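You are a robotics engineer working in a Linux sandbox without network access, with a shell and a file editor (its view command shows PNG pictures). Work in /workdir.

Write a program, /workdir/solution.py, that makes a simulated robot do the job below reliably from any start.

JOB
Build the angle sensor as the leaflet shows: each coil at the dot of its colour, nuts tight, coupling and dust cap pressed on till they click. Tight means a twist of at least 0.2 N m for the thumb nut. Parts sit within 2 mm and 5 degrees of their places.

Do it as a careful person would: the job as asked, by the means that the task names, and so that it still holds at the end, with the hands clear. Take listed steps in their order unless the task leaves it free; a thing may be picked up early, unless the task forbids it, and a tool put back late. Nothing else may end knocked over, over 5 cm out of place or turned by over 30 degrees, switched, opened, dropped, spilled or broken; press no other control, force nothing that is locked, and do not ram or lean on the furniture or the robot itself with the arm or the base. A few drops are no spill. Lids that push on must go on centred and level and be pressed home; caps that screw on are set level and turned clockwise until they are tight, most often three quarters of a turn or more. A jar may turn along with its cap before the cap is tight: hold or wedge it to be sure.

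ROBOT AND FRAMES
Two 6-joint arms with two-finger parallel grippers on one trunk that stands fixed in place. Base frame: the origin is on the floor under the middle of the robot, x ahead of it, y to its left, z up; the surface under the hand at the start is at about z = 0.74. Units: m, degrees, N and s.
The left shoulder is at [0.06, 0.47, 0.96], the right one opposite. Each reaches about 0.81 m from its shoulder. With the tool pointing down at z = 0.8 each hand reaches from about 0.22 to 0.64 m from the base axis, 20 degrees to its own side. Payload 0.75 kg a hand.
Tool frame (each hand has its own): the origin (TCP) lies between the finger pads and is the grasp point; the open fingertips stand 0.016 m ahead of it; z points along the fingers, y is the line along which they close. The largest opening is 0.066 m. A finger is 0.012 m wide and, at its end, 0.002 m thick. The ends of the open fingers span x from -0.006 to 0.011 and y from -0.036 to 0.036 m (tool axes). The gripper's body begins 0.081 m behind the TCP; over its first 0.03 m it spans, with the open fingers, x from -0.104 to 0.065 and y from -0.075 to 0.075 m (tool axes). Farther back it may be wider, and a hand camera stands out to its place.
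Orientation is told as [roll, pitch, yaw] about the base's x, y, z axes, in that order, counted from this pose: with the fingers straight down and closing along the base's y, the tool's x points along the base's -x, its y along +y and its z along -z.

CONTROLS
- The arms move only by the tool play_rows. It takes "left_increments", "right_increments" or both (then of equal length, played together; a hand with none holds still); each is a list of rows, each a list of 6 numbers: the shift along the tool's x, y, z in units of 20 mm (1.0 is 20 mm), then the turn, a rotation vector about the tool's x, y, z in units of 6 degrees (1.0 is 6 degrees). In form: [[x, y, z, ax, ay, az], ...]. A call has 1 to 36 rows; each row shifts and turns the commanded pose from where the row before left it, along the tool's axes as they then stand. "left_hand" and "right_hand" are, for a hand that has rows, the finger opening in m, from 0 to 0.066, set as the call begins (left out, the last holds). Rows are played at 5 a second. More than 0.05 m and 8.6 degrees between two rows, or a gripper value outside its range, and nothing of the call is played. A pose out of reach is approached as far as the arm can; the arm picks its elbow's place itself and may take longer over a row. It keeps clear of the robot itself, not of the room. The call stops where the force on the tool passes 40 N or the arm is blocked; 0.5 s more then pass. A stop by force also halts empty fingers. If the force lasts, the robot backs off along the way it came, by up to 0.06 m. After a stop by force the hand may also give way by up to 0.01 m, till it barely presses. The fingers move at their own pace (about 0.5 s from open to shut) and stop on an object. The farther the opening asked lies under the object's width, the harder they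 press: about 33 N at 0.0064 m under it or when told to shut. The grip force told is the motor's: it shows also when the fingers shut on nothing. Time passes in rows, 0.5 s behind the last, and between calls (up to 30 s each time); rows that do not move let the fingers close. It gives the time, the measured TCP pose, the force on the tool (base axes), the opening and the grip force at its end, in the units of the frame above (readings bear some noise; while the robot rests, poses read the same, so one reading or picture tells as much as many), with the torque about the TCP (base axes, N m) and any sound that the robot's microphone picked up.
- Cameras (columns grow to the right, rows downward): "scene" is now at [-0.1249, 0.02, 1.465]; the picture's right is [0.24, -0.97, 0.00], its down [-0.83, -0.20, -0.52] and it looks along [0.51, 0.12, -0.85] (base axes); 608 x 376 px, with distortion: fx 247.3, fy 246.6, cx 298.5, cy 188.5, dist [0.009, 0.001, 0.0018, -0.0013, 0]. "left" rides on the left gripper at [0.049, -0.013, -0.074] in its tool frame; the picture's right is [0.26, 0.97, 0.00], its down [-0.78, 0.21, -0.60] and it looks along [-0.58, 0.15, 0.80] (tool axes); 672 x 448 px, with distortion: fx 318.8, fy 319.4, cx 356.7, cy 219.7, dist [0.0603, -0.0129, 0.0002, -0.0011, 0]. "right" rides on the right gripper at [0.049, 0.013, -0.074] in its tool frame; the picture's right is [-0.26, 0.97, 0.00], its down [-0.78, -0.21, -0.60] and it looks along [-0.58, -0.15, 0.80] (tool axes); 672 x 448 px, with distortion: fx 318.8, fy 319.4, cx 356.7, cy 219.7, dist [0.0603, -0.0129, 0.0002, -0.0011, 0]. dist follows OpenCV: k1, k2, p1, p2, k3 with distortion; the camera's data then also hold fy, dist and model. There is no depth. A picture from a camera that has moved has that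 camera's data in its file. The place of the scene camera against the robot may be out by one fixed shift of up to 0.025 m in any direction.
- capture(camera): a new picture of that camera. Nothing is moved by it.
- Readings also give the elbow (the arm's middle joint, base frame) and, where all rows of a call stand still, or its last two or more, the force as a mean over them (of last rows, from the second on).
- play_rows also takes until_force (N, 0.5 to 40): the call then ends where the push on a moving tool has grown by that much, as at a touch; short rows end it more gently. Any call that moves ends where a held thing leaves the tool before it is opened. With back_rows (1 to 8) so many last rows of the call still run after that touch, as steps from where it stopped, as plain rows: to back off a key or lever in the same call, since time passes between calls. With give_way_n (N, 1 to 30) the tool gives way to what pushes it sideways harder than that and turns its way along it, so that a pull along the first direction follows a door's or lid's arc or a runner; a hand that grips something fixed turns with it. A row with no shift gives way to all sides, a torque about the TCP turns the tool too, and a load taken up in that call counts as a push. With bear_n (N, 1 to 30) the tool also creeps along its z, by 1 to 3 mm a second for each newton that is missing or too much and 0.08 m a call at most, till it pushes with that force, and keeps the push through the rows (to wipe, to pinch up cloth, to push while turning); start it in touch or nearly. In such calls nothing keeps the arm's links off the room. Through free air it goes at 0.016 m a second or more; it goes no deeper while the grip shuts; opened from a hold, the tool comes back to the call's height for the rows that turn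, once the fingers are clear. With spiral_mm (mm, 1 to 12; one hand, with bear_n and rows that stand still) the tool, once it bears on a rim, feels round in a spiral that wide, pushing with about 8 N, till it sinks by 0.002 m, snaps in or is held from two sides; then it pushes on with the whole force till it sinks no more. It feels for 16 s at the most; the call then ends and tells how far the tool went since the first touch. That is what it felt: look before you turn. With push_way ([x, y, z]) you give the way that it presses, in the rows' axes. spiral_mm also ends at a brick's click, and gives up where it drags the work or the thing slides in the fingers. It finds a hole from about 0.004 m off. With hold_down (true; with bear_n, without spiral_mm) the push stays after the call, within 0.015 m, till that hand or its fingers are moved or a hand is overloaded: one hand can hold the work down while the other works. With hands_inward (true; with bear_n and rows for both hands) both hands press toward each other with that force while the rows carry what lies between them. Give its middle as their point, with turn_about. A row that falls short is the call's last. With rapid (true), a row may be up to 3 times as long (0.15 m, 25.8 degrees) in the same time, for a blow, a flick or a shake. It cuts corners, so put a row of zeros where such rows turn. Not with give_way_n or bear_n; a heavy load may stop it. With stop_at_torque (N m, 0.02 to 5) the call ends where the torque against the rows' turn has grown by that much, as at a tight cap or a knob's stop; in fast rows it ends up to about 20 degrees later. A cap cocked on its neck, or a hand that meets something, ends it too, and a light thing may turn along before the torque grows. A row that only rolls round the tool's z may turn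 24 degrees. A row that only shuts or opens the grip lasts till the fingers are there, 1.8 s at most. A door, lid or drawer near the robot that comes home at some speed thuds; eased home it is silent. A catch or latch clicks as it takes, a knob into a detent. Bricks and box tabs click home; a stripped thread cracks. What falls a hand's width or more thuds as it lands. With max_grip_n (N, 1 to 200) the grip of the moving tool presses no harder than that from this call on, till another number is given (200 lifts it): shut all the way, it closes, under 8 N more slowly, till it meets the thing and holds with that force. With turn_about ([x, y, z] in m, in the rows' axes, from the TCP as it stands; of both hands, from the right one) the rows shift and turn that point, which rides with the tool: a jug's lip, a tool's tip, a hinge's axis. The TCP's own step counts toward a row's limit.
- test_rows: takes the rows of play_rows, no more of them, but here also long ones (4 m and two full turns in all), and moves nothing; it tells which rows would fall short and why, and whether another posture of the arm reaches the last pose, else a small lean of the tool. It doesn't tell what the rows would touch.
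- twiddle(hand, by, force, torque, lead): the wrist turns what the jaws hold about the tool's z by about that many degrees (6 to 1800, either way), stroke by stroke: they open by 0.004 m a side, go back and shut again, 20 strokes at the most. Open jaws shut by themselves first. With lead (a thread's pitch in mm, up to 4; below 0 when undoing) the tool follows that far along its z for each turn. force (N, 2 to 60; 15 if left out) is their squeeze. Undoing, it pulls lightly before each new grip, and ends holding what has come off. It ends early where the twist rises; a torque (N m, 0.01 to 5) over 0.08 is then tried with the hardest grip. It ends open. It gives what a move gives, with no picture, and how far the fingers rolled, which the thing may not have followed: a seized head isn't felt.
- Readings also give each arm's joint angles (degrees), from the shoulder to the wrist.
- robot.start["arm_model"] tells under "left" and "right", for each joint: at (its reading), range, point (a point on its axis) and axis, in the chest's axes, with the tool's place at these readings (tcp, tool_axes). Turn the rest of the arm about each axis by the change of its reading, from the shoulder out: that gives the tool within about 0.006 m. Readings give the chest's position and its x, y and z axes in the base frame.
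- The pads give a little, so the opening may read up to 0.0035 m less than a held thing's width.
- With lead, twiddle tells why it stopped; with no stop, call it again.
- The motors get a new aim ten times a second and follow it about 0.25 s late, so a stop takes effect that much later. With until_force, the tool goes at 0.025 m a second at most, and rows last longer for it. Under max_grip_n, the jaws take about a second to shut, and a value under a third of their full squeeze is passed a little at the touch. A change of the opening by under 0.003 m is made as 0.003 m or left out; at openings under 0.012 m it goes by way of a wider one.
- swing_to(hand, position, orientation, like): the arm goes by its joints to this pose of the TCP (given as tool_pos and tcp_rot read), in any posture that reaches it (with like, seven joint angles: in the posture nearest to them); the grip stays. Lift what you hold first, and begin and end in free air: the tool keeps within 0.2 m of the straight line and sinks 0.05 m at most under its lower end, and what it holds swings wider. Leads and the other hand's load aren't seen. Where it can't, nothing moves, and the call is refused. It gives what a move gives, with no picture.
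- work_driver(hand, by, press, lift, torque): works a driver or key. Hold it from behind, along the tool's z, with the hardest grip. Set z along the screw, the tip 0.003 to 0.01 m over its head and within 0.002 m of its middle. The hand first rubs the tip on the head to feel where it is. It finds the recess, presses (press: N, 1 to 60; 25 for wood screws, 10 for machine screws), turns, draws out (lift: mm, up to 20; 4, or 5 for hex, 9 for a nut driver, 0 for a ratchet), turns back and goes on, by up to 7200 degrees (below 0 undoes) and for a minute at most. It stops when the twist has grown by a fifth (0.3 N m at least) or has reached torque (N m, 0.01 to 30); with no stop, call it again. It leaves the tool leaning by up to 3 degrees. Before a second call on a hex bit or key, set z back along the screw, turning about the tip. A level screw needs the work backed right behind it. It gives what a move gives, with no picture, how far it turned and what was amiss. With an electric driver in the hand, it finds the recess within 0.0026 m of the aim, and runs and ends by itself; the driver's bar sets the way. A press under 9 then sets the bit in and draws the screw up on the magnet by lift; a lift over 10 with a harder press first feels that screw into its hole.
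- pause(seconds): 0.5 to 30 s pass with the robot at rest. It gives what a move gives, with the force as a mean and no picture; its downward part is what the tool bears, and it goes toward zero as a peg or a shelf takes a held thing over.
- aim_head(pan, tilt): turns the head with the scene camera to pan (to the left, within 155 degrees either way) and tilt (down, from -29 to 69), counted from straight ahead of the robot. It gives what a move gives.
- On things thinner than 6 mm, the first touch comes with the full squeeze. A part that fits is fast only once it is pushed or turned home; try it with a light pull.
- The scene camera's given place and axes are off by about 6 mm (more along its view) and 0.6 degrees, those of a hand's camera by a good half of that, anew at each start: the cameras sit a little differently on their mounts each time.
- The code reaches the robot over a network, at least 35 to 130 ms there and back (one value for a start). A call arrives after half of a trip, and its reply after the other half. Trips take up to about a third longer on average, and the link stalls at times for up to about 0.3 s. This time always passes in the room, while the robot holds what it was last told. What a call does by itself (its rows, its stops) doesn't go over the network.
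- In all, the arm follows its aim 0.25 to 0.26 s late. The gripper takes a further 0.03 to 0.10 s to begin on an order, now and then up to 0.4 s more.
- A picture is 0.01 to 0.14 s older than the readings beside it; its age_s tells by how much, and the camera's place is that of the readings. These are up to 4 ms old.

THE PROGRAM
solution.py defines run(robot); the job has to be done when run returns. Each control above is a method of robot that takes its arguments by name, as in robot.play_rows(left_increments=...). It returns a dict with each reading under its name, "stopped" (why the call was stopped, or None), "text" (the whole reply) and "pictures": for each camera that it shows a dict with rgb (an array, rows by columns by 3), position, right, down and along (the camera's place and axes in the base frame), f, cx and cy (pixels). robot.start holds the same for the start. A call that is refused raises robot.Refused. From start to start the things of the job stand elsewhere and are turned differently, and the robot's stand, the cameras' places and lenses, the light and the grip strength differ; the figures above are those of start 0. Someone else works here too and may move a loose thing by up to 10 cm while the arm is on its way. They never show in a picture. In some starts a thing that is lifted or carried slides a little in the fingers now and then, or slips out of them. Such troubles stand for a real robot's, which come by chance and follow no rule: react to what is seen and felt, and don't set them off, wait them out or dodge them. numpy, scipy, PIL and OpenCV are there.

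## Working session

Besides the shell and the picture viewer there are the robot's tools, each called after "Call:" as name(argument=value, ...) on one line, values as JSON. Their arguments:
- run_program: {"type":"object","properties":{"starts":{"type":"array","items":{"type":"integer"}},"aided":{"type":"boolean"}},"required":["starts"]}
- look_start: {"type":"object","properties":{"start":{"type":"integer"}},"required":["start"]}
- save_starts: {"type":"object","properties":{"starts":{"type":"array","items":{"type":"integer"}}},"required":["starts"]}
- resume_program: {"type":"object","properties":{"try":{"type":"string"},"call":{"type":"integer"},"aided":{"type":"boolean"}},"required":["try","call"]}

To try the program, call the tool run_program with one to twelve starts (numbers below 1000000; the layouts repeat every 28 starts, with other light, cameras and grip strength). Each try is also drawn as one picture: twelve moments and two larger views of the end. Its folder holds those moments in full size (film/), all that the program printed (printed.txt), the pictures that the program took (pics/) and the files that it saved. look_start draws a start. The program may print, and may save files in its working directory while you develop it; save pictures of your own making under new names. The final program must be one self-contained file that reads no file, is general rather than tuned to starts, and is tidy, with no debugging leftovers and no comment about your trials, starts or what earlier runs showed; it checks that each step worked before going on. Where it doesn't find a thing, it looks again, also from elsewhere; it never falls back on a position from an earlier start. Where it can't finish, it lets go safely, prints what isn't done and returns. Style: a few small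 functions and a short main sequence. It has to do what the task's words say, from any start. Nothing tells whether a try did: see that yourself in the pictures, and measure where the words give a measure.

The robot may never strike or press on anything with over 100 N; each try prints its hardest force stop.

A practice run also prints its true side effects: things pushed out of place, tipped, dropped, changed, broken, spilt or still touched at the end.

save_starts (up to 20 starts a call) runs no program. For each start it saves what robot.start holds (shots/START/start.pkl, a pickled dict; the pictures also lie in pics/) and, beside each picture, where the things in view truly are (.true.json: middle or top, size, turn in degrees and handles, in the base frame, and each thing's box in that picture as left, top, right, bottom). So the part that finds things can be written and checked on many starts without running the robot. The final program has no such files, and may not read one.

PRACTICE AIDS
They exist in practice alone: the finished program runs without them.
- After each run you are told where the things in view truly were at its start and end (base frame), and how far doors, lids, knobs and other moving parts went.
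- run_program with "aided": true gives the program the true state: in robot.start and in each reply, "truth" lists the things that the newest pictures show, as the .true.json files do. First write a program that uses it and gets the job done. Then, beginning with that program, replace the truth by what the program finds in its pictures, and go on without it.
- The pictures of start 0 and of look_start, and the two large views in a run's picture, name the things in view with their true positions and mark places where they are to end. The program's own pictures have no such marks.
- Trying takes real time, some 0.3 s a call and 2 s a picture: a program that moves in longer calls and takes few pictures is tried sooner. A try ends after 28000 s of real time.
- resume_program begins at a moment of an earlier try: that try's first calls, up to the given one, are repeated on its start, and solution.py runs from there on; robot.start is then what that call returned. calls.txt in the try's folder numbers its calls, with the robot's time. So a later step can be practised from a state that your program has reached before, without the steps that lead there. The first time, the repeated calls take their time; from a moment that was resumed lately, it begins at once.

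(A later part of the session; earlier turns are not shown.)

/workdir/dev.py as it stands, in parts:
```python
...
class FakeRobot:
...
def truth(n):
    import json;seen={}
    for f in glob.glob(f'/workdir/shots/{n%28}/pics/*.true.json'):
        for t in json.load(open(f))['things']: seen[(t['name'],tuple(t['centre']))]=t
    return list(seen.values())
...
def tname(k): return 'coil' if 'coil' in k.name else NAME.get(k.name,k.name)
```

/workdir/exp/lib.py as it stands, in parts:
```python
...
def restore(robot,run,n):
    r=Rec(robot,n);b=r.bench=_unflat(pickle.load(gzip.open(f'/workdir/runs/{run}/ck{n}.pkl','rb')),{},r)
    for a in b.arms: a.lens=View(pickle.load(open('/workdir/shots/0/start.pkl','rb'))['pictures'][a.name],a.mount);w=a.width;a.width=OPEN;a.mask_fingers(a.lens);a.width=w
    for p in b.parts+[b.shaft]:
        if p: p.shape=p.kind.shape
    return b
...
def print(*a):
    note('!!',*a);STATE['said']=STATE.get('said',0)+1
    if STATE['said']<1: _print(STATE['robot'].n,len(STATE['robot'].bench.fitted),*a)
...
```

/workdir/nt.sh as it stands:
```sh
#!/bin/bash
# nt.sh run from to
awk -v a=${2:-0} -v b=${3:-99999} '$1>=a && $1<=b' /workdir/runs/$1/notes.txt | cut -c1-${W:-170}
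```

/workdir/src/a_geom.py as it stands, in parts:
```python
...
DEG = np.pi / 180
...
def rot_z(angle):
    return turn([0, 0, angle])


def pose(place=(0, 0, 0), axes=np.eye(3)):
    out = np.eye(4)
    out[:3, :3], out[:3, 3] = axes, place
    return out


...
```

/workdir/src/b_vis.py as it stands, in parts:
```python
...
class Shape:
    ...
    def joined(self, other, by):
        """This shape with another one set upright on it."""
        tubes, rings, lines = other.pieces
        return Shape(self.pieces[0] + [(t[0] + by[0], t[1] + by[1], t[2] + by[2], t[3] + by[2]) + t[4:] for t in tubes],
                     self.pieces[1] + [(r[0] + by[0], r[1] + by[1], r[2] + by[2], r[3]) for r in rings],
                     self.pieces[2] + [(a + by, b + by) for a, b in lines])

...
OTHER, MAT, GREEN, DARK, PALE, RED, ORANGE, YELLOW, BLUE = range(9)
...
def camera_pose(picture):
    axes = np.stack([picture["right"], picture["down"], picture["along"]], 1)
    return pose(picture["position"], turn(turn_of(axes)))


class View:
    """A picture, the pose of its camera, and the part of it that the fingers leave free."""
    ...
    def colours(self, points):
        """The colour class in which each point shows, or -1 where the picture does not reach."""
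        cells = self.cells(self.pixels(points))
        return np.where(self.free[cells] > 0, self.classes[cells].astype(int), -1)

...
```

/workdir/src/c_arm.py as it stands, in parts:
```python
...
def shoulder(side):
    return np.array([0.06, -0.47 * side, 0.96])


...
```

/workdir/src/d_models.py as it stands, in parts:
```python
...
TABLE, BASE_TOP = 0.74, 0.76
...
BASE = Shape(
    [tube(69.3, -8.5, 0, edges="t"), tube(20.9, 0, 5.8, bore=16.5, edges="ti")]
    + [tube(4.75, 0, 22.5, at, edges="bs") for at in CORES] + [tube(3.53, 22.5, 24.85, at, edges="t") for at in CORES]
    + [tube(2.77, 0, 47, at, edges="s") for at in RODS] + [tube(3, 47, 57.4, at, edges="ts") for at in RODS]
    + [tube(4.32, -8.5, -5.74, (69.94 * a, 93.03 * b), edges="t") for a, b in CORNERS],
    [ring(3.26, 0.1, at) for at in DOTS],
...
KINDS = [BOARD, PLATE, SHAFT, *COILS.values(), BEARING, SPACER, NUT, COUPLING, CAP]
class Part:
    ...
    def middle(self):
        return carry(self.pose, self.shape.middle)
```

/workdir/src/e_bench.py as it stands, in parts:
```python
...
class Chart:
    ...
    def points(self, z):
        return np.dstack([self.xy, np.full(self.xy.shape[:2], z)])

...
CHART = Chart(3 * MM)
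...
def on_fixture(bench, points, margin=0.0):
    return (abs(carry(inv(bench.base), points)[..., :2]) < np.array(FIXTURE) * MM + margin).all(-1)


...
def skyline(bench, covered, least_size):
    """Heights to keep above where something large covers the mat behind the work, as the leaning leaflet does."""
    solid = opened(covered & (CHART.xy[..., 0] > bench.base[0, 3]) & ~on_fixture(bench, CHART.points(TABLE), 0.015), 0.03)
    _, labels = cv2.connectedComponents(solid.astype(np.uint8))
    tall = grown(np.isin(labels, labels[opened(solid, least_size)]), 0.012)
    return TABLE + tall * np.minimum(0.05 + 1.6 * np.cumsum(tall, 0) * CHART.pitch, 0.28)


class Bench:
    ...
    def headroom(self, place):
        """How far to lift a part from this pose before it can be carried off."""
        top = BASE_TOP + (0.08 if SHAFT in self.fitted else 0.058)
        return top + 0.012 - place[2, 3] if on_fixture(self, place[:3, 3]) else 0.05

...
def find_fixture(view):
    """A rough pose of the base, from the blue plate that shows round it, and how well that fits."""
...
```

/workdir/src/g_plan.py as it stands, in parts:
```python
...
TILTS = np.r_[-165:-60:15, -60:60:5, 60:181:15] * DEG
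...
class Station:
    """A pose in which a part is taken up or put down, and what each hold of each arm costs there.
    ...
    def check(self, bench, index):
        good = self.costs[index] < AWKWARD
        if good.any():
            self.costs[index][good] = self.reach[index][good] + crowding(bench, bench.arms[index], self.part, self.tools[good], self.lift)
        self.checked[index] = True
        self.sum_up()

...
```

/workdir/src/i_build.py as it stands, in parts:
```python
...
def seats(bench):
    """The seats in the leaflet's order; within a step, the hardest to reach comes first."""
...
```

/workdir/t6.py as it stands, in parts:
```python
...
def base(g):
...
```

```bash
cd /workdir && cat > t55.py <<'E'
from t53 import *
def ease(b,part):
    s=Station(b,part,part.pose,b.headroom(part.pose))
    for k in(0,1): s.check(b,k)
    i=np.unravel_index(s.summary.argmin(),s.summary.shape);return (round(float(s.summary.min()),1),'LR'[i[0]],round(TILTS[i[1]]/DEG))
K={tname(k):k for k in KINDS}
for n in range(28):
    b=restore(R,'050_start4',86)
    for a in b.arms: a.offsets=np.zeros(6)
    p=FakeRobot(n).start['pictures']['scene'];v=View(p,camera_pose(p));base,q=find_fixture(v)
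    b.base=pose([.02+round((base[0,3]-.02)/.05)*.05,round(base[1,3]/.05)*.05,BASE_TOP])
    b.relief=skyline(b,v.colours(CHART.points(TABLE))!=MAT,.17)*0+TABLE;b.relief[on_fixture(b,CHART.points(TABLE),.002)]=BASE_TOP-.008
    b.parts=[Part(K[t['name']],pose(t['centre'][:2]+[t['foot_top_z'][0]],rot_z((t['yaw']+90)*DEG))) for t in truth(n) if t['name'] in K and t['tilt']<20]
    S=seats(b);out=[]
    for p in list(b.parts):
        if np.linalg.norm(p.middle-b.base[:3,3])>.25 or p.middle[0]<.53 or min(np.linalg.norm((p.middle-shoulder(s))[:2]) for s in(1,-1))<.62: continue
        b.sensor=BASE;now=ease(b,p);last=max(k for k,s in enumerate(S) if s.kind is p.kind)
        for s in S[:last]: b.sensor=b.sensor.joined(s.kind.shape,s.pose[:3,3])
        later=ease(b,p)
        if max(now[0],later[0])>1.5: out.append('%s %s %s %s'%(p.kind.name,p.middle[:2],now,later))
    print(n,base[:2,3],round(float(q),2),'; '.join(out),flush=True)
E
python t55.py
```

```text
0 [ 0.4  -0.01] 0.79 
1 [0.43 0.01] 0.76 
2 [0.49 0.04] 0.78 bearing [0.6  0.06] (1.1, 'L', 30) (1.7, 'L', 30); bearing [ 0.6  -0.01] (1.8, 'R', 40) (2.1, 'R', 40)
3 [0.55 0.01] 0.78 bearing [0.64 0.09] (1000.0, 'L', 0) (1000.0, 'L', 0)
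4 [0.54 0.15] 0.78 bearing [0.65 0.11] (2.9, 'L', -30) (12.1, 'L', -30)
5 [0.41 0.05] 0.8 
6 [0.53 0.1 ] 0.71 
7 [ 0.5  -0.05] 0.78 bearing [ 0.65 -0.05] (2.9, 'R', 45) (1000.0, 'L', 0)
8 [0.41 0.08] 0.79 
9 [0.37 0.05] 0.77 
10 [0.51 0.11] 0.71 bearing [0.64 0.07] (2.0, 'L', 45) (1000.0, 'L', 0); spacer [0.69 0.1 ] (1.9, 'L', 45) (1.9, 'L', 45)
11 [0.42 0.11] 0.73 
12 [0.51 0.05] 0.77 
13 [ 0.52 -0.  ] 0.78 
14 [0.5  0.09] 0.76 
15 [0.47 0.14] 0.73 
16 [0.49 0.04] 0.79 bearing [0.65 0.06] (2.8, 'L', 50) (7.7, 'L', 50)
17 [0.43 0.05] 0.8 
18 [0.48 0.06] 0.78 
19 [0.54 0.11] 0.77 
20 [0.39 0.06] 0.81 
21 [0.43 0.09] 0.77 
22 [0.48 0.09] 0.78 
23 [0.51 0.05] 0.74 
24 [0.43 0.04] 0.8 
25 [0.41 0.05] 0.77 
26 [0.53 0.15] 0.57 bearing [0.66 0.16] (1.0, 'L', 30) (3.2, 'L', 30)
27 [0.53 0.08] 0.76 bearing [0.65 0.1 ] (1.9, 'L', 45) (11.1, 'L', -50)
```

```bash
cd /workdir && for s in 1 7; do grep -v found runs/050_start$s/notes.txt | awk '$1<=153' | cut -c1-150; echo; done
```

```text
93 ===== 0 bearing t 176 cpu 52 rss [292,229]
93 route bearing 1 right 0.77 5.0 0.18 0.5910572
95 loose 0.86 0 [-0.4,0.1,-0.9,1.3,2.3,0.6]
101 gripped 30.4 [0.0,0.5,-0.6] q3 103.41
103 held 0.73 165 [-1.1,0.1,0.9,0.1,-2.2,-0.0]
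106 held 0.61 164 [0.3,-0.2,-0.2,0.5,0.7,-0.1]
106 sensor 0.65 358 [-0.0,0.3,-0.2,-0.0,-0.1,-0.0]
109 rim 5.14
110  peck 0 [-1.1,-0.4] -0.0 dz -1.5
118 press 4 [0.6,0.3,4.4] 
119 press 8 [0.9,0.7,3.1] 
120 press 12 [0.7,0.3,2.9] 
121 press 16 [0.8,0.2,2.9] 
122 press 20 [0.8,0.3,2.9] 
123 press 24 [0.8,0.2,2.9] 
124 press 28 [0.9,0.2,2.9] 
125 press 32 [1.0,0.2,2.7] 
126 press 35 [0.9,0.1,2.7] 
131 sensor 0.76 651 [-0.2,-0.2,-0.3,0.0,-0.1,-0.0]
131 SEATED? 0.38 170 [0.5,0.4,0.0,-0.1,0.0,-0.0] free 0.78 170 [-0.2,-0.6,1.0,-8.2,7.4,-0.0] true None None
139 press 4 [0.2,-0.4,3.7] 
140 press 8 [0.7,0.6,2.8] 
141 press 12 [0.8,0.5,2.6] 
142 press 16 [0.7,0.5,2.2] 
143 press 20 [0.7,0.4,2.2] 
144 press 24 [0.7,0.4,2.2] 
145 press 28 [0.7,0.4,2.1] 
146 press 32 [0.8,0.3,2.1] 
147 press 35 [0.8,0.3,2.1] 
152 sensor 0.74 668 [-0.1,0.1,-0.1,0.1,-0.0,0.0]
152 SEATED? 0.47 170 [0.5,0.3,-0.0,-0.1,0.1,-0.0] free 0.79 170 [-0.4,-0.6,1.0,-6.7,7.3,0.1] true None None
152 !! The bearing is not in its seat yet.
152 route bearing 1 right 5.64 15.0 4.78 0.8620774
152 route bearing 1 right 5.64 15.0 4.78 0.8620774

83 ===== 0 bearing t 151 cpu 35 rss [260,169]
83 route bearing 1 left 3.37 35.0 0.74 2.6265426
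86 loose 0.7 0 [0.9,-0.2,-0.8,-1.0,0.4,0.1]
94 gripped 30.1 [-0.9,-0.4,-0.9] q3 70.63
96 held 0.62 158 [-0.6,-0.1,-0.4,-0.5,0.3,0.6]
99 held 0.65 158 [0.2,-0.1,0.5,0.4,1.4,-0.5]
99 sensor 0.56 410 [-0.3,0.2,0.2,0.3,0.0,0.0]
103 rim 6.71
104  peck 0 [0.6,-0.2] -0.0 dz -0.3
105  peck 1 [-1.3,0.0] 0.0 dz 0.2
106  peck 2 [-2.0,-1.0] 0.0 dz 0.1
107  peck 3 [-0.6,-1.4] 0.0 dz 0.1
108  peck 4 [-0.3,-1.0] -0.0 dz 0.1
109  peck 5 [0.8,0.0] -0.0 dz -0.7
111 held 0.63 162 [2.0,-0.0,0.6,0.1,2.4,-0.1]
111 sensor 0.55 427 [-0.9,0.2,0.5,0.2,-0.0,0.1]
114  peck 6 [-2.7,-0.1] -0.0 dz -1.6
121 press 4 [-0.5,0.9,4.4] 
122 press 8 [1.9,3.3,3.3] 
123 press 12 [2.4,3.8,3.3] 
124 press 16 [4.2,5.1,2.2] 
125 press 20 [5.3,6.4,0.7] 
126 press 24 [5.3,6.4,0.7] 
127 press 28 [5.8,6.5,0.2] 
128 press 32 [5.9,6.5,0.2] 
132 sensor 0.72 551 [-0.8,0.7,-0.2,0.2,-0.1,0.2]
132 SEATED? 0.27 165 [-0.3,-0.2,-0.1,0.1,0.0,0.0] free 0.42 165 [-0.3,-0.3,0.5,2.3,7.0,-0.1] true None None
135 press 4 [1.0,0.6,3.2] 
136 press 8 [3.8,3.1,2.5] 
137 press 12 [5.2,4.6,1.1] 
138 press 16 [6.2,4.6,0.3] 
139 press 20 [6.3,4.6,0.3] 
140 press 24 [6.3,4.7,0.1] 
144 sensor 0.69 590 [-0.7,0.4,-0.2,0.2,-0.1,0.2]
144 SEATED? 0.27 165 [-0.0,-0.1,0.0,0.1,0.0,0.0] free 0.65 167 [-0.1,-0.6,0.7,3.1,10.5,-0.3] true None None
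144 !! The bearing is not in its seat yet.
144 route bearing 1 right 4.57 20.0 3.38 1.1844248
144 route bearing 1 right 4.57 20.0 3.38 1.1844248
147 loose 0.75 0 [-1.0,2.5,0.9,0.9,-0.7,-0.2]
```

```bash
cd /workdir && for s in 2 3 5 6 8 9 15; do echo "== $s"; awk '/===== 0/{f=1} /===== 1 /{f=0} f' runs/050_start$s/notes.txt | grep -E "route|rim|peck|press|true-mine" | cut -d' ' -f2- | tr '\n' ';' | sed 's/press //g;s/  */ /g' | cut -c1-900; echo; done
```

```text
== 2
route bearing 1 left 3.3 30.0 1.34 1.9634249;rim 4.55; peck 0 [1.5,-0.1] -0.0 dz -1.3;4 [0.4,-0.7,4.8] ;8 [0.3,-0.5,4.5] ;12 [0.2,-0.2,4.3] ;16 [0.2,-0.2,4.0] ;20 [-0.6,0.8,-0.3] ;24 [-0.3,0.9,-0.6] ;

== 3
route bearing 1 left 2.26 20.0 0.51 1.7498296;rim 5.07; peck 0 [0.3,-0.0] 0.0 dz -2.0;4 [-0.7,-1.0,6.7] ;8 [-1.4,1.0,4.0] ;12 [-0.7,0.5,2.3] ;16 [-0.7,0.6,1.7] ;20 [-0.8,0.9,-0.6] ;24 [-0.7,0.9,-0.6] ;

== 5
route bearing 1 left 0.41 0.0 0.1 0.31049204;rim 5.33; peck 0 [0.5,-0.1] 0.0 dz -1.5;4 [0.5,-0.3,5.4] ;8 [0.5,-0.4,4.4] ;12 [0.6,-0.2,3.4] ;16 [0.6,-0.2,1.8] ;20 [0.5,-0.3,0.6] ;24 [0.6,-0.3,0.5] ;

== 6
route bearing 1 left 0.71 5.0 0.19 0.52120847;route bearing 1 left 0.68 0.0 0.13 0.55080175;route bearing 1 left 0.72 0.0 0.17 0.55080175;rim 4.92; peck 0 [-1.2,-0.4] 0.0 dz -1.1;4 [-1.7,0.9,4.2] ;8 [-0.8,0.2,3.6] ;12 [-0.6,-0.1,2.3] ;16 [-0.5,-0.1,2.0] ;20 [-0.8,-0.1,-0.6] ;24 [-0.7,-0.0,-0.8] ;

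== 8
route bearing 1 left 0.42 0.0 0.11 0.3040548;rim 5.35; peck 0 [-0.1,0.3] 0.0 dz -1.2;4 [0.4,-1.3,6.0] ;8 [-0.9,0.1,4.5] ;12 [-0.9,0.2,4.0] ;16 [-0.7,0.2,2.6] ;20 [-0.6,0.2,-0.2] ;24 [-0.5,0.2,-0.4] ;

== 9
route bearing 1 left 0.43 0.0 0.14 0.28973973;rim 5.85; peck 0 [-0.6,-0.6] 0.0 dz -1.1;4 [0.2,-0.1,6.5] ;8 [0.2,-0.1,6.5] ;12 [0.2,-0.1,6.4] ;16 [-0.2,0.5,4.0] ;20 [-0.8,1.0,1.5] ;24 [-0.7,1.0,1.5] ;28 [-0.7,1.0,1.5] ;32 [-0.7,1.1,1.5] ;35 [-0.7,1.1,1.6] ;

== 15
route bearing 1 left 5.46 30.0 3.5 1.9622406;route bearing 2 right 3.31 5.0 0.22 0.17682166;route bearing 1 left 5.46 30.0 3.5 1.9622406;route bearing 2 right 3.15 0.0 0.12 0.1271043;route bearing 1 left 5.46 30.0 3.5 1.9622406;route bearing 2 right 3.16 0.0 0.12 0.1271043;route bearing 1 left 5.46 30.0 3.5 1.9622406;route bearing 2 right 3.15 0.0 0.12 0.1271043;route bearing 1 left 5.46 30.0 3.5 1.9622406;route bearing 1 left 5.46 30.0 3.5 1.9622406;rim 4.97; peck 0 [1.5,0.1] 0.0 dz -1.1;4 [-0.4,0.1,5.0] ;8 [0.0,-0.3,4.5] ;12 [-0.6,-0.1,3.6] ;16 [-1.0,0.6,1.1] ;20 [-1.4,0.7,-0.7] ;24 [-1.4,0.7,-0.9] ;
```

```bash
cd /workdir && W=130 ./nt.sh 050_start4 195 242; W=130 ./nt.sh 050_start4 250 270;  W=130 ./nt.sh 050_start6 250 275; grep -h -m1 SEATED runs/050_*/notes.txt | cut -c1-130
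```

```text
195 sensor 0.66 705 [0.1,-0.3,-0.3,0.3,-0.1,-0.0]
195 SEATED? 0.73 109 [-0.1,-0.2,-0.2,0.1,0.1,0.0] free 0.75 109 [0.1,-0.3,-0.8,0.0,-0.0,-0.0] true None None
195 ===== 4 blue coil t 334 cpu 56 rss [334,246]
195 route blue coil 1 left 0.04 0.0 0.01 0.03734055
197 loose 0.71 0 [-0.9,0.0,-0.6,0.2,1.3,-0.4]
202 gripped 23.0 [0.4,-0.0,-0.2] q3 129.04
204 held 0.65 103 [-0.3,0.2,-0.2,-0.4,-1.0,-0.0]
207 held 0.72 104 [-0.1,0.1,0.4,-0.0,0.4,-0.0]
207 sensor 0.67 580 [-0.2,0.1,-0.5,0.1,0.1,-0.0]
210  peck 0 [0.6,0.3] -0.0 dz -4.2
211 lower [0.2,0.0,4.3]
212 lower [0.8,-0.5,-0.4]
213 held 0.69 85 [-0.2,0.1,0.2,-0.4,-0.2,-0.0]
213 sensor 0.61 431 [-0.0,0.4,-0.0,0.0,-0.1,-0.0]
218 sensor 0.72 805 [-0.3,0.4,-0.1,0.1,0.0,-0.0]
218 SEATED? 0.64 103 [-0.1,0.1,-0.2,-0.2,-0.2,-0.0] free 0.74 128 [1.4,-1.3,0.1,-5.9,2.9,144.0] true None None
218 !! The blue coil is not in its seat yet.
218 route blue coil 1 left 0.24 0.0 0.03 0.2080185
220 loose 0.74 0 [-0.5,0.2,-0.3,0.1,1.0,-0.3]
226 gripped 22.6 [-0.2,0.3,-0.8] q3 68.99
229 held 0.74 99 [-1.7,0.3,0.7,-0.5,-4.5,-0.0]
232 held 0.78 99 [-0.1,0.0,0.1,-0.2,0.0,-0.0]
232 sensor 0.68 597 [0.0,0.4,-0.3,0.1,0.1,0.0]
234  peck 0 [0.6,0.3] 0.0 dz -5.3
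235 lower [0.3,-0.1,5.5]
236 lower [0.2,-0.1,-0.7]
237 held 0.75 79 [0.1,0.3,-0.1,-0.5,0.2,-0.1]
237 sensor 0.64 435 [0.4,0.6,0.2,0.0,-0.0,-0.0]
242 sensor 0.71 844 [0.0,0.4,-0.2,0.0,0.0,-0.0]
242 SEATED? 0.62 91 [0.1,-0.2,-0.2,0.0,-0.0,0.0] free 0.75 85 [-1.2,0.3,-2.0,3.3,0.1,148.2] true None None
242 ===== 5 red coil t 403 cpu 66 rss [334,247]
242 route red coil 1 left 0.04 0.0 0.01 0.031693637
252 held 0.65 103 [-0.2,0.0,0.5,0.4,-0.7,0.0]
252 sensor 0.66 538 [0.1,0.0,-0.5,0.1,-0.1,-0.2]
255  peck 0 [-0.5,0.3] 0.0 dz -3.6
256 lower [-0.1,0.4,4.2]
257 lower [-0.3,0.1,-0.1]
258 held 0.58 84 [-0.3,0.3,-0.0,-0.6,-0.3,-0.0]
258 sensor 0.58 559 [-0.0,0.4,-0.2,0.1,-0.0,-0.2]
263 sensor 0.74 1146 [-0.1,0.0,-0.8,0.1,-0.2,-0.1]
263 SEATED? 0.68 103 [0.0,-0.1,-0.1,0.1,0.1,0.0] free 0.76 122 [-1.5,1.0,-0.1,5.2,-0.6,115.9] true None None
263 !! The red coil is not in its seat yet.
263 route red coil 1 left 0.23 5.0 0.03 0.19548862
265 loose 0.71 0 [-0.7,0.0,0.4,-0.5,0.6,-0.0]
269 gripped 23.0 [-0.3,0.6,-0.3] q3 62.55
251 held 0.7 74 [0.5,0.0,-0.3,-0.2,0.6,-0.2]
251 sensor 0.67 949 [0.5,0.2,-0.2,0.0,0.2,0.0]
256  peck 0 [0.3,0.0] 0.0 dz -5.7
257 lower [0.4,-0.0,5.3]
258 lower [0.5,-0.3,0.5]
259 held 0.67 64 [-0.2,0.0,0.0,-0.0,-0.5,0.0]
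259 sensor 0.6 777 [0.4,0.4,0.2,-0.1,0.1,0.1]
264 sensor 0.7 1088 [0.2,0.3,0.4,-0.1,0.1,-0.0]
264 SEATED? 0.6 100 [-0.1,0.2,-0.1,-0.0,-0.2,0.0] free 0.74 107 [1.1,1.2,-0.4,2.6,-3.6,-0.0] true None None
264 !! The red coil is not in its seat yet.
264 route red coil 1 left 0.3 5.0 0.04 0.26271772
266 loose 0.73 0 [-2.1,-0.8,0.2,-1.9,4.8,-0.0]
269 gripped 22.9 [0.1,0.5,-0.8] q3 60.07
272 held 0.66 104 [-0.9,-0.2,1.7,-0.7,0.1,0.1]
275 held 0.6 105 [0.1,-0.1,0.1,0.4,-1.1,-0.1]
275 sensor 0.66 834 [0.1,-0.3,-0.3,0.1,-0.1,0.1]
131 SEATED? 0.38 170 [0.5,0.4,0.0,-0.1,0.0,-0.0] free 0.78 170 [-0.2,-0.6,1.0,-8.2,7.4,-0.0] true None None
154 SEATED? 0.66 165 [-0.3,0.3,-0.2,-0.0,-0.0,-0.0] free 0.69 165 [0.1,-0.5,-1.1,-0.6,-0.1,-0.0] true None None
117 SEATED? 0.62 164 [-0.3,0.3,-0.2,-0.0,0.1,-0.0] free 0.68 165 [-0.0,-0.6,-1.2,-1.8,1.2,0.0] true None None
122 SEATED? 0.75 165 [-0.1,0.1,-0.1,0.1,-0.1,0.0] free 0.78 166 [0.2,-0.1,-0.7,0.1,-0.6,-0.0] true None None
122 SEATED? 0.71 164 [-0.3,0.2,-0.1,-0.0,-0.1,-0.0] free 0.73 165 [0.3,-0.1,-1.1,-1.1,-2.1,-0.1] true None None
124 SEATED? 0.73 167 [0.1,0.2,-0.1,0.1,0.0,-0.0] free 0.76 166 [-0.1,0.7,-0.7,3.5,0.1,-0.0] true None None
129 SEATED? 0.8 167 [0.1,0.2,-0.1,0.1,-0.1,-0.0] free 0.82 166 [0.0,0.7,-0.6,2.8,-0.1,0.0] true None None
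132 SEATED? 0.27 165 [-0.3,-0.2,-0.1,0.1,0.0,0.0] free 0.42 165 [-0.3,-0.3,0.5,2.3,7.0,-0.1] true None None
124 SEATED? 0.72 167 [0.2,0.2,-0.1,0.1,0.0,0.0] free 0.73 166 [0.0,0.6,-0.6,2.3,0.2,-0.1] true None None
127 SEATED? 0.76 165 [0.0,-0.1,-0.2,-0.1,-0.0,-0.0] free 0.83 167 [-0.3,0.8,-2.2,2.0,0.2,-0.1] true None None
```

```bash
cd /workdir && export W=120; ./nt.sh 050_start2 205 219|tail -n +3; echo; ./nt.sh 050_start5 452 470; echo; ./nt.sh 050_start9 272 290; echo; ./nt.sh 050_start9 436 458; echo; ./nt.sh 050_start9 630 645; echo;  ./nt.sh 050_start9 820 835; echo; ./nt.sh 050_start8 396 420
```

```text
208 ===== 5 red coil t 377 cpu 67 rss [336,221]
208 route red coil 1 left 3.56 40.0 1.46 2.09908
208 route red coil 1 left 3.56 40.0 1.46 2.09908
210 loose 0.74 0 [0.3,1.9,1.8,0.0,-5.7,1.7]
217 STOP stopped in row 1 (left hand): the force on the tool passed its limit at 43 N (the readings are from after the 
217 !! Trying again: the arm met something on its way
219 route red coil 1 left 4.61 45.0 1.75 2.8597608
219 route red coil 1 left 4.61 45.0 1.75 2.8597608

452 sensor 0.53 38 [-0.2,0.2,-0.2,-0.0,-0.0,0.0]
452 SEATED? 0.61 282 [-0.4,0.7,-0.1,-0.0,-0.1,0.1] free 0.61 281 [-0.3,0.8,-0.1,-0.0,-0.2,0.2] true None None
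452 ===== 13 bearing t 757 cpu 102 rss [317,212]
454 sensor 0.56 484 [-0.4,0.9,-0.3,-0.1,-0.2,0.1]
454 lean 0.45 74 [0.2,-0.3,0.1,-0.1,0.2,-0.0]
454 route bearing 1 right 1.64 15.0 0.28 1.3635441
456 loose 0.73 0 [0.0,0.4,-0.2,1.4,-1.3,0.2]
461 gripped 30.4 [-0.3,-0.4,0.2] q3 81.49
463 held 0.62 164 [-0.9,0.2,0.8,0.4,-3.1,-0.1]
463 !! Trying again: the bearing sits too far askew in the fingers
465 STOP stopped in row 5 (right hand): the held thing left the tool; the commanded pose is now the measured one
465 !! Trying again: the part slipped out of the fingers

273 loose 0.75 0 [-1.5,-0.2,5.0,2.7,-0.9,1.6]
277 !! Trying again: something is in the way of the fingers

439 sensor 0.62 1619 [-0.4,0.0,-0.3,0.2,-0.3,0.0]
439 SEATED? 0.87 67 [-0.1,-0.4,-0.0,0.1,-0.0,0.0] free 0.87 65 [-0.1,-0.3,-0.5,0.3,0.3,0.0] true None None
439 ===== 11 circuit board t 708 cpu 115 rss [335,249]
441 sensor 0.7 1504 [0.2,-0.3,0.2,-0.1,-0.2,-0.1]
441 lean 0.71 202 [-0.2,1.1,1.4,1.8,0.1,0.0]
441 route circuit board 1 right 0.34 0.0 0.0 0.3365464
444 loose 0.66 0 [0.1,-0.5,1.0,-0.4,-0.1,0.1]
450 gripped 16.7 [-0.0,-0.0,-0.4] q3 123.67
452 held 0.52 112 [1.7,0.2,-2.9,1.1,19.1,1.5]
452 !! Trying again: the circuit board sits too far askew in the fingers
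456 held 0.59 113 [0.0,-0.0,-0.1,-0.4,-0.0,-0.0]

630 loose 0.74 0 [1.4,0.6,3.5,6.1,-1.9,0.6]
636 !! Trying again: something is in the way of the fingers
638 route thumb nut 1 right 0.1 0.0 0.05 0.05413514
641 loose 0.73 0 [0.7,0.9,1.9,-0.9,2.1,-0.0]

826 !! Trying again: something is in the way of the fingers
828 route coupling 1 left 0.17 5.0 0.13 0.031513948
830 loose 0.91 0 [-0.3,0.0,-0.5,0.8,-0.7,0.0]

396 sensor 0.69 569 [-0.4,0.3,-0.5,-0.1,-0.1,-0.1]
396 lean 0.43 91 [0.1,-0.2,-0.0,0.3,0.2,0.0]
396 route end plate 1 right 0.59 20.0 0.15 0.445992
398 loose 0.72 0 [-0.4,-0.5,0.3,0.1,0.3,-0.0]
406 gripped 0.0 [0.0,0.4,0.8] q3 87.2
407 !! Trying again: the fingers did not close on the end plate
411 sensor 0.68 575 [-0.2,0.5,-0.5,-0.2,-0.1,-0.1]
411 lean 0.48 91 [0.2,-0.3,0.1,0.1,0.1,0.0]
411 route end plate 1 right 0.59 20.0 0.15 0.445992
413 loose 0.09 0 [-3.2,5.3,1.1,0.6,-0.2,2.3]
419 found end plate 0.87 [468.4,-230.4,749.8] 0
419 route end plate 1 right 0.6 20.0 0.15 0.445992
```

```bash
cd /workdir && cat t51.py; export W=120; ./nt.sh 050_start9 262 372 | grep -v -E "sensor|lower|peck"; python t51.py 050_start9 left 272 278;  python t51.py 050_start9 right 272 278; python t51.py 050_start9 right 630 648; python t51.py 050_start9 left 818 838; python t51.py 050_start2 left 210 228
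```

```text
from dev import *
L=pickle.load(open('runs/%s/log.pkl'%sys.argv[1],'rb'));h=sys.argv[2];sd=SIDES[h];pc=0
for c in L['calls']:
    r=c['reply']
    if int(sys.argv[3])<=c['n']<=int(sys.argv[4]) and h in c['arms']:
        a=c['arms'][h]
        axes = Rotation.from_euler("xyz", r[h+"_tcp_rot"], degrees=True).as_matrix() @ DOWN
        rd=pose(r[h+'_tool_pos'],axes);q=joints_for(sd,rd);qc=joints_for(sd,a['command'])
        tip=carry(tool_pose(sd,q+L['arms'][h]['offsets']),[.004,0,.015])-L['base'][:3,3]
        print(c['n'],a['rows'],'tip',(tip/MM).round(1),'err',((rd[:3,3]-tool_pose(sd,a['goal'])[:3,3])/MM).round(1),'q-cmd',((q-qc)/DEG).round(1),'way',a['way'][[1,2]].round(1),'w',round(r[h+'_width']/MM,1),'F',np.round(r[h+'_ft_force']).astype(int),'dt',round(r['clock']-pc,1),{k[-4:]:v for k,v in c['args'].items()},r['stopped'] or '')
    pc=r.get('clock') or pc
266 held 0.77 105 [0.1,-0.1,0.0,0.4,0.3,0.0]
271 SEATED? 0.81 109 [0.1,-0.0,-0.0,0.2,0.2,-0.0] free 0.81 109 [0.1,0.1,-0.2,0.4,-0.1,79.8] true None None
271 ===== 7 magnet shaft t 434 cpu 75 rss [335,253]
271 route magnet shaft 1 left 4.54 50.0 0.84 3.7050047
271 route magnet shaft 1 left 4.54 50.0 0.84 3.7050047
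273 loose 0.75 0 [-1.5,-0.2,5.0,2.7,-0.9,1.6]
277 !! Trying again: something is in the way of the fingers
320 found magnet shaft 0.68 [359.9,225.6,758.6] 91
320 route magnet shaft 1 left 5.65 55.0 0.78 4.86459
320 route magnet shaft 2 left 5.25 55.0 0.78 1.9487342
323 loose 0.74 0 [0.5,-0.0,-1.1,-1.7,0.4,-0.3]
329 gripped 10.8 [-0.4,-1.2,-0.2] q3 95.16
331 held 0.57 159 [-0.3,-0.2,-0.7,-0.1,-0.3,0.2]
333 held 0.61 159 [-0.0,0.1,0.2,-0.1,-0.1,0.0]
339 route magnet shaft 1 left 0.02 0.0 0.01 0.017281082
341 loose 0.96 0 [0.9,-1.3,2.2,0.4,-0.1,0.2]
351 gripped 10.8 [1.3,-0.0,-0.9] q3 97.15
353 held 0.85 130 [1.4,-0.1,-1.3,-0.3,0.1,-0.0]
356 held 0.8 130 [-0.1,-0.0,-0.3,0.0,-0.2,-0.1]
360 held 0.75 132 [1.7,-0.4,0.3,0.5,2.0,-0.1]
365 SEATED? 0.67 209 [0.0,0.0,0.0,0.1,-0.1,-0.0] free 0.67 209 [0.0,-0.0,0.5,0.2,-0.1,0.0] true None None
365 ===== 8 spacer t 577 cpu 99 rss [335,236]
365 route spacer 1 left 0.12 5.0 0.01 0.10713378
367 loose 0.94 0 [1.9,-0.4,-0.6,-1.2,-0.9,-0.1]
370 gripped 12.7 [-0.8,0.9,-0.7] q3 140.72
372 held 0.88 55 [-0.3,0.1,-1.0,-0.7,-0.2,0.1]
272 29 tip [-24.9 153.5  42.1] err [ 1.7 -0.7  0.5] q-cmd [-0.4  0.6 -0.5  0.7  0.   0.3] way [1. 1.] w 65.9 F [0 0 2] dt 10.0 {'hand': 0.066} 
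274 3 tip [-22.5 163.4  15.8] err [-1.6  1.6  0.1] q-cmd [ 0.4 -0.   1.5  0.  -0.5 -0.5] way [ 1. -1.] w 19.4 F [-3  6  2] dt 1.3 {'ip_n': 60, 'hand': 0.0196} 
275 1 tip [-22.2 163.2  15.5] err [-1.   1.6 -0.2] q-cmd [ 0.2  0.4  0.7  0.1 -0.1 -0.2] way [ 1. -1.] w 19.4 F [-3  7  3] dt 0.8 {} 
276 1 tip [-20.1 161.4  15.1] err [ 0.8 -0.2 -0.5] q-cmd [ 0.1  0.5  0.4  0.4 -0.1 -0.2] way [ 1. -1.] w 19.4 F [0 2 0] dt 0.7 {} 
277 4 tip [-16.7 161.    1.3] err [-0.1 -6.6  4.6] q-cmd [ 0.7 -0.2 -0.3  0.3 -0.2 -0. ] way [1. 1.] w 19.4 F [-3 -1  8] dt 1.4 {} 
278 2 tip [-16.3 160.8   1.2] err [ 0.3 -0.3 -0.1] q-cmd [ 0.   1.1  0.4  0.1 -0.3  0. ] way [-0.  0.] w 19.4 F [ 0 -1  0] dt 1.0 {} 
640 33 tip [-142.     3.2   36.2] err [-4.3 -3.5 -1.1] q-cmd [ 0.1 -0.2  2.6  0.1 -0.6  0.5] way [ 1. -1.] w 65.9 F [-4 -9  2] dt 7.3 {'hand': 0.066} 
642 3 tip [-138.6    9.6    8.1] err [-1.6  1.6  0.7] q-cmd [ 0.4  0.9 -0.1  0.1  0.8 -0.1] way [ 1. -1.] w 34.0 F [ -4 -10   2] dt 1.2 {'ip_n': 60, 'hand': 0.034} 
643 1 tip [-134.9    9.4    8.7] err [2.  1.2 1.3] q-cmd [ 0.1  2.1  0.3 -0.  -0.4 -0.4] way [-1.  1.] w 34.0 F [ 4 12 -3] dt 0.8 {} 
644 1 tip [-135.4    8.3    6.7] err [ 1.5  0.2 -0.7] q-cmd [-0.3  0.6  0.7 -0.  -0.2 -0.3] way [ 1.  -0.8] w 34.0 F [ -3 -11   2] dt 0.8 {} 
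645 1 tip [-135.7    9.     8.5] err [1.2 0.9 1.1] q-cmd [-0.2  2.2  0.4 -0.1 -0.3 -0.2] way [-1.   0.4] w 34.0 F [ 4 11 -4] dt 0.7 {} 
646 1 tip [-136.6    7.8    6.2] err [ 0.3 -0.2 -1.2] q-cmd [-0.2  0.7  0.1 -0.1 -0.1 -0.2] way [1. 1.] w 34.0 F [1 0 3] dt 0.9 {} 
647 4 tip [-138.1    6.5  -14.8] err [-1.1 -1.4 -2.1] q-cmd [-0.1  0.8  0.1 -0.1  0.4 -0.2] way [1. 1.] w 34.0 F [-1 -6  3] dt 1.3 {} 
648 1 tip [-137.8    7.7  -14.6] err [-0.8 -0.3 -2. ] q-cmd [ 0.3  2.6  0.  -0.1  0.2 -0.2] way [-1.  1.] w 34.0 F [ 0  0 -5] dt 1.0 {} 
818 35 tip [-144.7 -122.2   36. ] err [-4.7  0.9 -0. ] q-cmd [ 0.2  0.1  1.8 -0.1 -0.2  0.8] way [ 1. -1.] w 65.9 F [-3 12  1] dt 7.7 {'hand': 0.066} 
820 3 tip [-143.7 -123.6   32. ] err [-3.7  2.7 24.5] q-cmd [-0.5 -3.8  4.6  1.8 -0.6 -1. ] way [ 1. -1.] w 31.9 F [-4 12  0] dt 1.3 {'ip_n': 60, 'hand': 0.032} 
821 3 tip [-140.6 -125.1   20.4] err [-0.7  0.9 13.2] q-cmd [-0.5 -1.4  2.   1.1  0.2 -1. ] way [ 1. -1.] w 31.9 F [-3 13  3] dt 1.2 {} 
822 2 tip [-139.1 -126.2   15.9] err [ 0.6 -0.5  9.2] q-cmd [-0.2 -0.4  1.   0.   0.6 -0.5] way [ 1. -1.] w 31.9 F [-3 13  1] dt 1.0 {} 
823 1 tip [-139.5 -127.3   14.1] err [ 0.1 -1.6  7.3] q-cmd [-0.1 -0.3  1.1 -0.   0.1 -0.5] way [ 1. -1.] w 31.9 F [-1  7  2] dt 0.7 {} 
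824 1 tip [-140.  -126.3   11.7] err [-0.3 -0.6  4.9] q-cmd [ 0.1  0.   0.9  0.   0.3 -0.4] way [ 1. -1.] w 31.9 F [-2  6  2] dt 0.8 {} 
825 1 tip [-138.9 -127.2   11.7] err [ 0.7 -1.4  4.8] q-cmd [ 0.1  0.   0.9  0.2  0.  -0.2] way [ 1. -1.] w 31.9 F [0 0 2] dt 0.8 {} 
826 5 tip [-139.4 -126.2    4.9] err [ 0.5 -0.4 18. ] q-cmd [-0.3 -1.3  0.5  0.3  1.5 -0.1] way [1.  0.6] w 31.9 F [ 1 -3  2] dt 1.1 {} 
827 2 tip [-139.3 -121.2   11.3] err [0.6 4.7 6.6] q-cmd [-0.1  0.9  0.5 -0.1  1.9  0. ] way [-0.  0.] w 31.9 F [ 0  0 -3] dt 1.0 {} 
828 11 tip [-136.1 -119.3  138.3] err [ 3.1  1.8 17.1] q-cmd [-0.1  2.2 -2.2 -0.1  3.2 -0. ] way [-1. -1.] w 31.9 F [ 1  0 -4] dt 2.8 {} 
829 12 tip [-138.8 -125.5   48.9] err [-0.2 -0.9 12.1] q-cmd [ 0.1 -0.  -1.   0.2  2.  -0.7] way [1. 1.] w 65.9 F [ 1 -2  3] dt 4.8 {'hand': 0.066} 
831 5 tip [-138.4 -123.8   28.8] err [ 1.6  1.5 22.1] q-cmd [-0.4 -1.9  0.6  0.1  1.8  0.1] way [1. 1.] w 31.9 F [ 1 -2  3] dt 1.4 {'ip_n': 60, 'hand': 0.032} 
832 3 tip [-139.  -124.1   17.5] err [ 0.9  1.1 10.8] q-cmd [-0.3 -0.3  0.5 -0.   1.7  0.2] way [ 1. -1.] w 31.9 F [-4 13  2] dt 1.2 {} 
833 2 tip [-139.7 -124.5   13.3] err [0.2 0.8 6.6] q-cmd [-0.3  0.  -0.   0.   1.2  0.1] way [1. 1.] w 31.9 F [-1  4  2] dt 0.9 {} 
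834 1 tip [-138.7 -126.5   10.1] err [ 0.8 -1.1  3.4] q-cmd [-0.2  0.2  0.2  0.  -0.   0.1] way [1. 1.] w 31.9 F [ 2 -4  1] dt 0.8 {} 
835 1 tip [-139.7 -125.5    9.4] err [ 0.  -0.1  2.7] q-cmd [-0.2  0.3  0.9  0.1  0.2  0.1] way [ 1.  -0.8] w 31.9 F [-1  6  2] dt 0.8 {} 
836 1 tip [-139.5 -125.2    7.8] err [0.  0.2 1.1] q-cmd [-0.2  0.2  0.9  0.1 -0.3 -0.1] way [1.  0.5] w 31.9 F [ 2 -5  0] dt 0.7 {} 
837 5 tip [-140.3 -127.    -7.9] err [-0.1 -1.1  5.4] q-cmd [-0.1 -0.2  1.4 -0.1 -0.2  0.2] way [ 1. -1.] w 31.9 F [-2  6  2] dt 1.6 {} 
838 1 tip [-142.1 -126.3   -9.6] err [-1.7 -0.4  3.7] q-cmd [ 0.4  0.1  1.  -0.2  0.3  0.1] way [ 1. -1.] w 31.9 F [-4 10  2] dt 0.7 {} 
211 4 tip [-29.8 284.7   8.6] err [-2.4  1.  -0.3] q-cmd [-0.3  0.   1.  -0.5 -0.5  0.3] way [ 1. -1.] w 32.0 F [-2  2  4] dt 2.2 {'ip_n': 60, 'hand': 0.032} 
212 1 tip [-27.2 284.9   9.4] err [0.1 1.2 0.5] q-cmd [-0.3  0.2  0.5 -0.1 -0.3  0. ] way [ 1. -1.] w 32.0 F [-3  3  3] dt 0.8 {} 
213 1 tip [-28.1 284.4   7.8] err [-0.7  0.6 -1.1] q-cmd [-0.1  0.4  0.4  0.6 -0.2 -0.3] way [ 1. -1.] w 32.0 F [-2  2  3] dt 0.9 {} 
214 4 tip [-20.4 282.1  -7.1] err [-1.5 -1.6  2.1] q-cmd [ 0.6 -0.4  0.5  1.  -1.1 -1.1] way [ 1. -1.] w 32.0 F [-7  3 19] dt 1.5 {} 
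215 1 tip [-20.3 281.6  -7.1] err [-1.4 -2.   2.1] q-cmd [ 0.5 -0.4  0.6  0.5 -1.1 -0.9] way [ 1. -1.] w 32.0 F [-9  4 25] dt 0.8 {} 
216 1 tip [-20.1 279.3  -6.6] err [-1.2 -4.2  2.5] q-cmd [ 0.4 -0.4  0.7 -1.  -0.9  0. ] way [ 1. -1.] w 32.0 F [-14   4  38] dt 0.9 {} 
217 1 tip [-20.3 279.3  -6.5] err [-1.4 -4.2  2.6] q-cmd [ 0.5 -0.3  0.8 -1.1 -0.7  0.4] way [ 1. -1.] w 32.0 F [0 0 6] dt 0.9 {} stopped in row 1 (left hand): the force on the tool passed its limit at 43 N (the readings are from after the stop); the commanded pose is now the measured one
218 2 tip [-20.  278.7  -5.8] err [ 0.2 -0.6  0.7] q-cmd [ 0.1  0.7  0.2  0.1 -0.2 -0.1] way [-0.  0.] w 32.0 F [-2  1 -4] dt 1.0 {} 
219 13 tip [-18.6 277.3 129.8] err [ 1.4 -1.4  5.3] q-cmd [-0.   0.6  0.8 -0.8  0.4  1.2] way [-1. -1.] w 32.0 F [ 0  0 -5] dt 3.3 {} 
220 3 tip [-36.3 286.3  38.4] err [2.1 0.5 1.6] q-cmd [-0.   0.  -0.1  0.3 -0.6 -0.6] way [1. 1.] w 65.9 F [ 1 -1  3] dt 4.4 {'hand': 0.066} 
222 3 tip [-29.  286.    8.3] err [-2.3 -0.1 -1.2] q-cmd [ 0.4  0.2  0.7  0.2 -0.5 -0.2] way [ 1. -1.] w 32.0 F [-2  0  4] dt 2.2 {'ip_n': 60, 'hand': 0.032} 
223 1 tip [-26.5 287.2   9.4] err [ 0.1  1.1 -0.2] q-cmd [-0.   0.4  0.6 -0.3 -0.2  0. ] way [ 0.9 -1. ] w 32.0 F [-4  1  4] dt 0.8 {} 
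224 4 tip [-20.7 284.6  -8.8] err [-1.9 -0.5  0.1] q-cmd [ 0.6  0.3  0.7  0.6  0.1 -0.4] way [ 1. -1.] w 32.0 F [-2  1  5] dt 1.5 {} 
225 1 tip [-19.9 285.8  -9.5] err [-1.   0.6 -0.5] q-cmd [ 0.1  0.3  0.6 -0.1 -0.3  0.2] way [ 0.8 -1. ] w 32.0 F [-3  1  4] dt 0.9 {} 
226 1 tip [-18.1 285.3  -8.7] err [0.8 0.2 0.2] q-cmd [-0.3  0.2  0.3  0.  -0.6  0.1] way [ 1. -1.] w 32.0 F [-3  1  4] dt 0.8 {} 
227 1 tip [-18.2 285.2  -8.7] err [-0.1 -0.1  0. ] q-cmd [-0.2  0.2  0.3  0.2 -0.6 -0.2] way [ 1. -1.] w 22.4 F [-2  2  2] dt 1.1 {'hand': 0.0} 
228 5 tip [-17.9 283.2  40.9] err [ 1.  -1.8 -0.2] q-cmd [-0.2  1.4 -0.1 -0.8 -0.2  1. ] way [-1.  1.] w 22.4 F [ 4 -2 -6] dt 1.7 {} 
```

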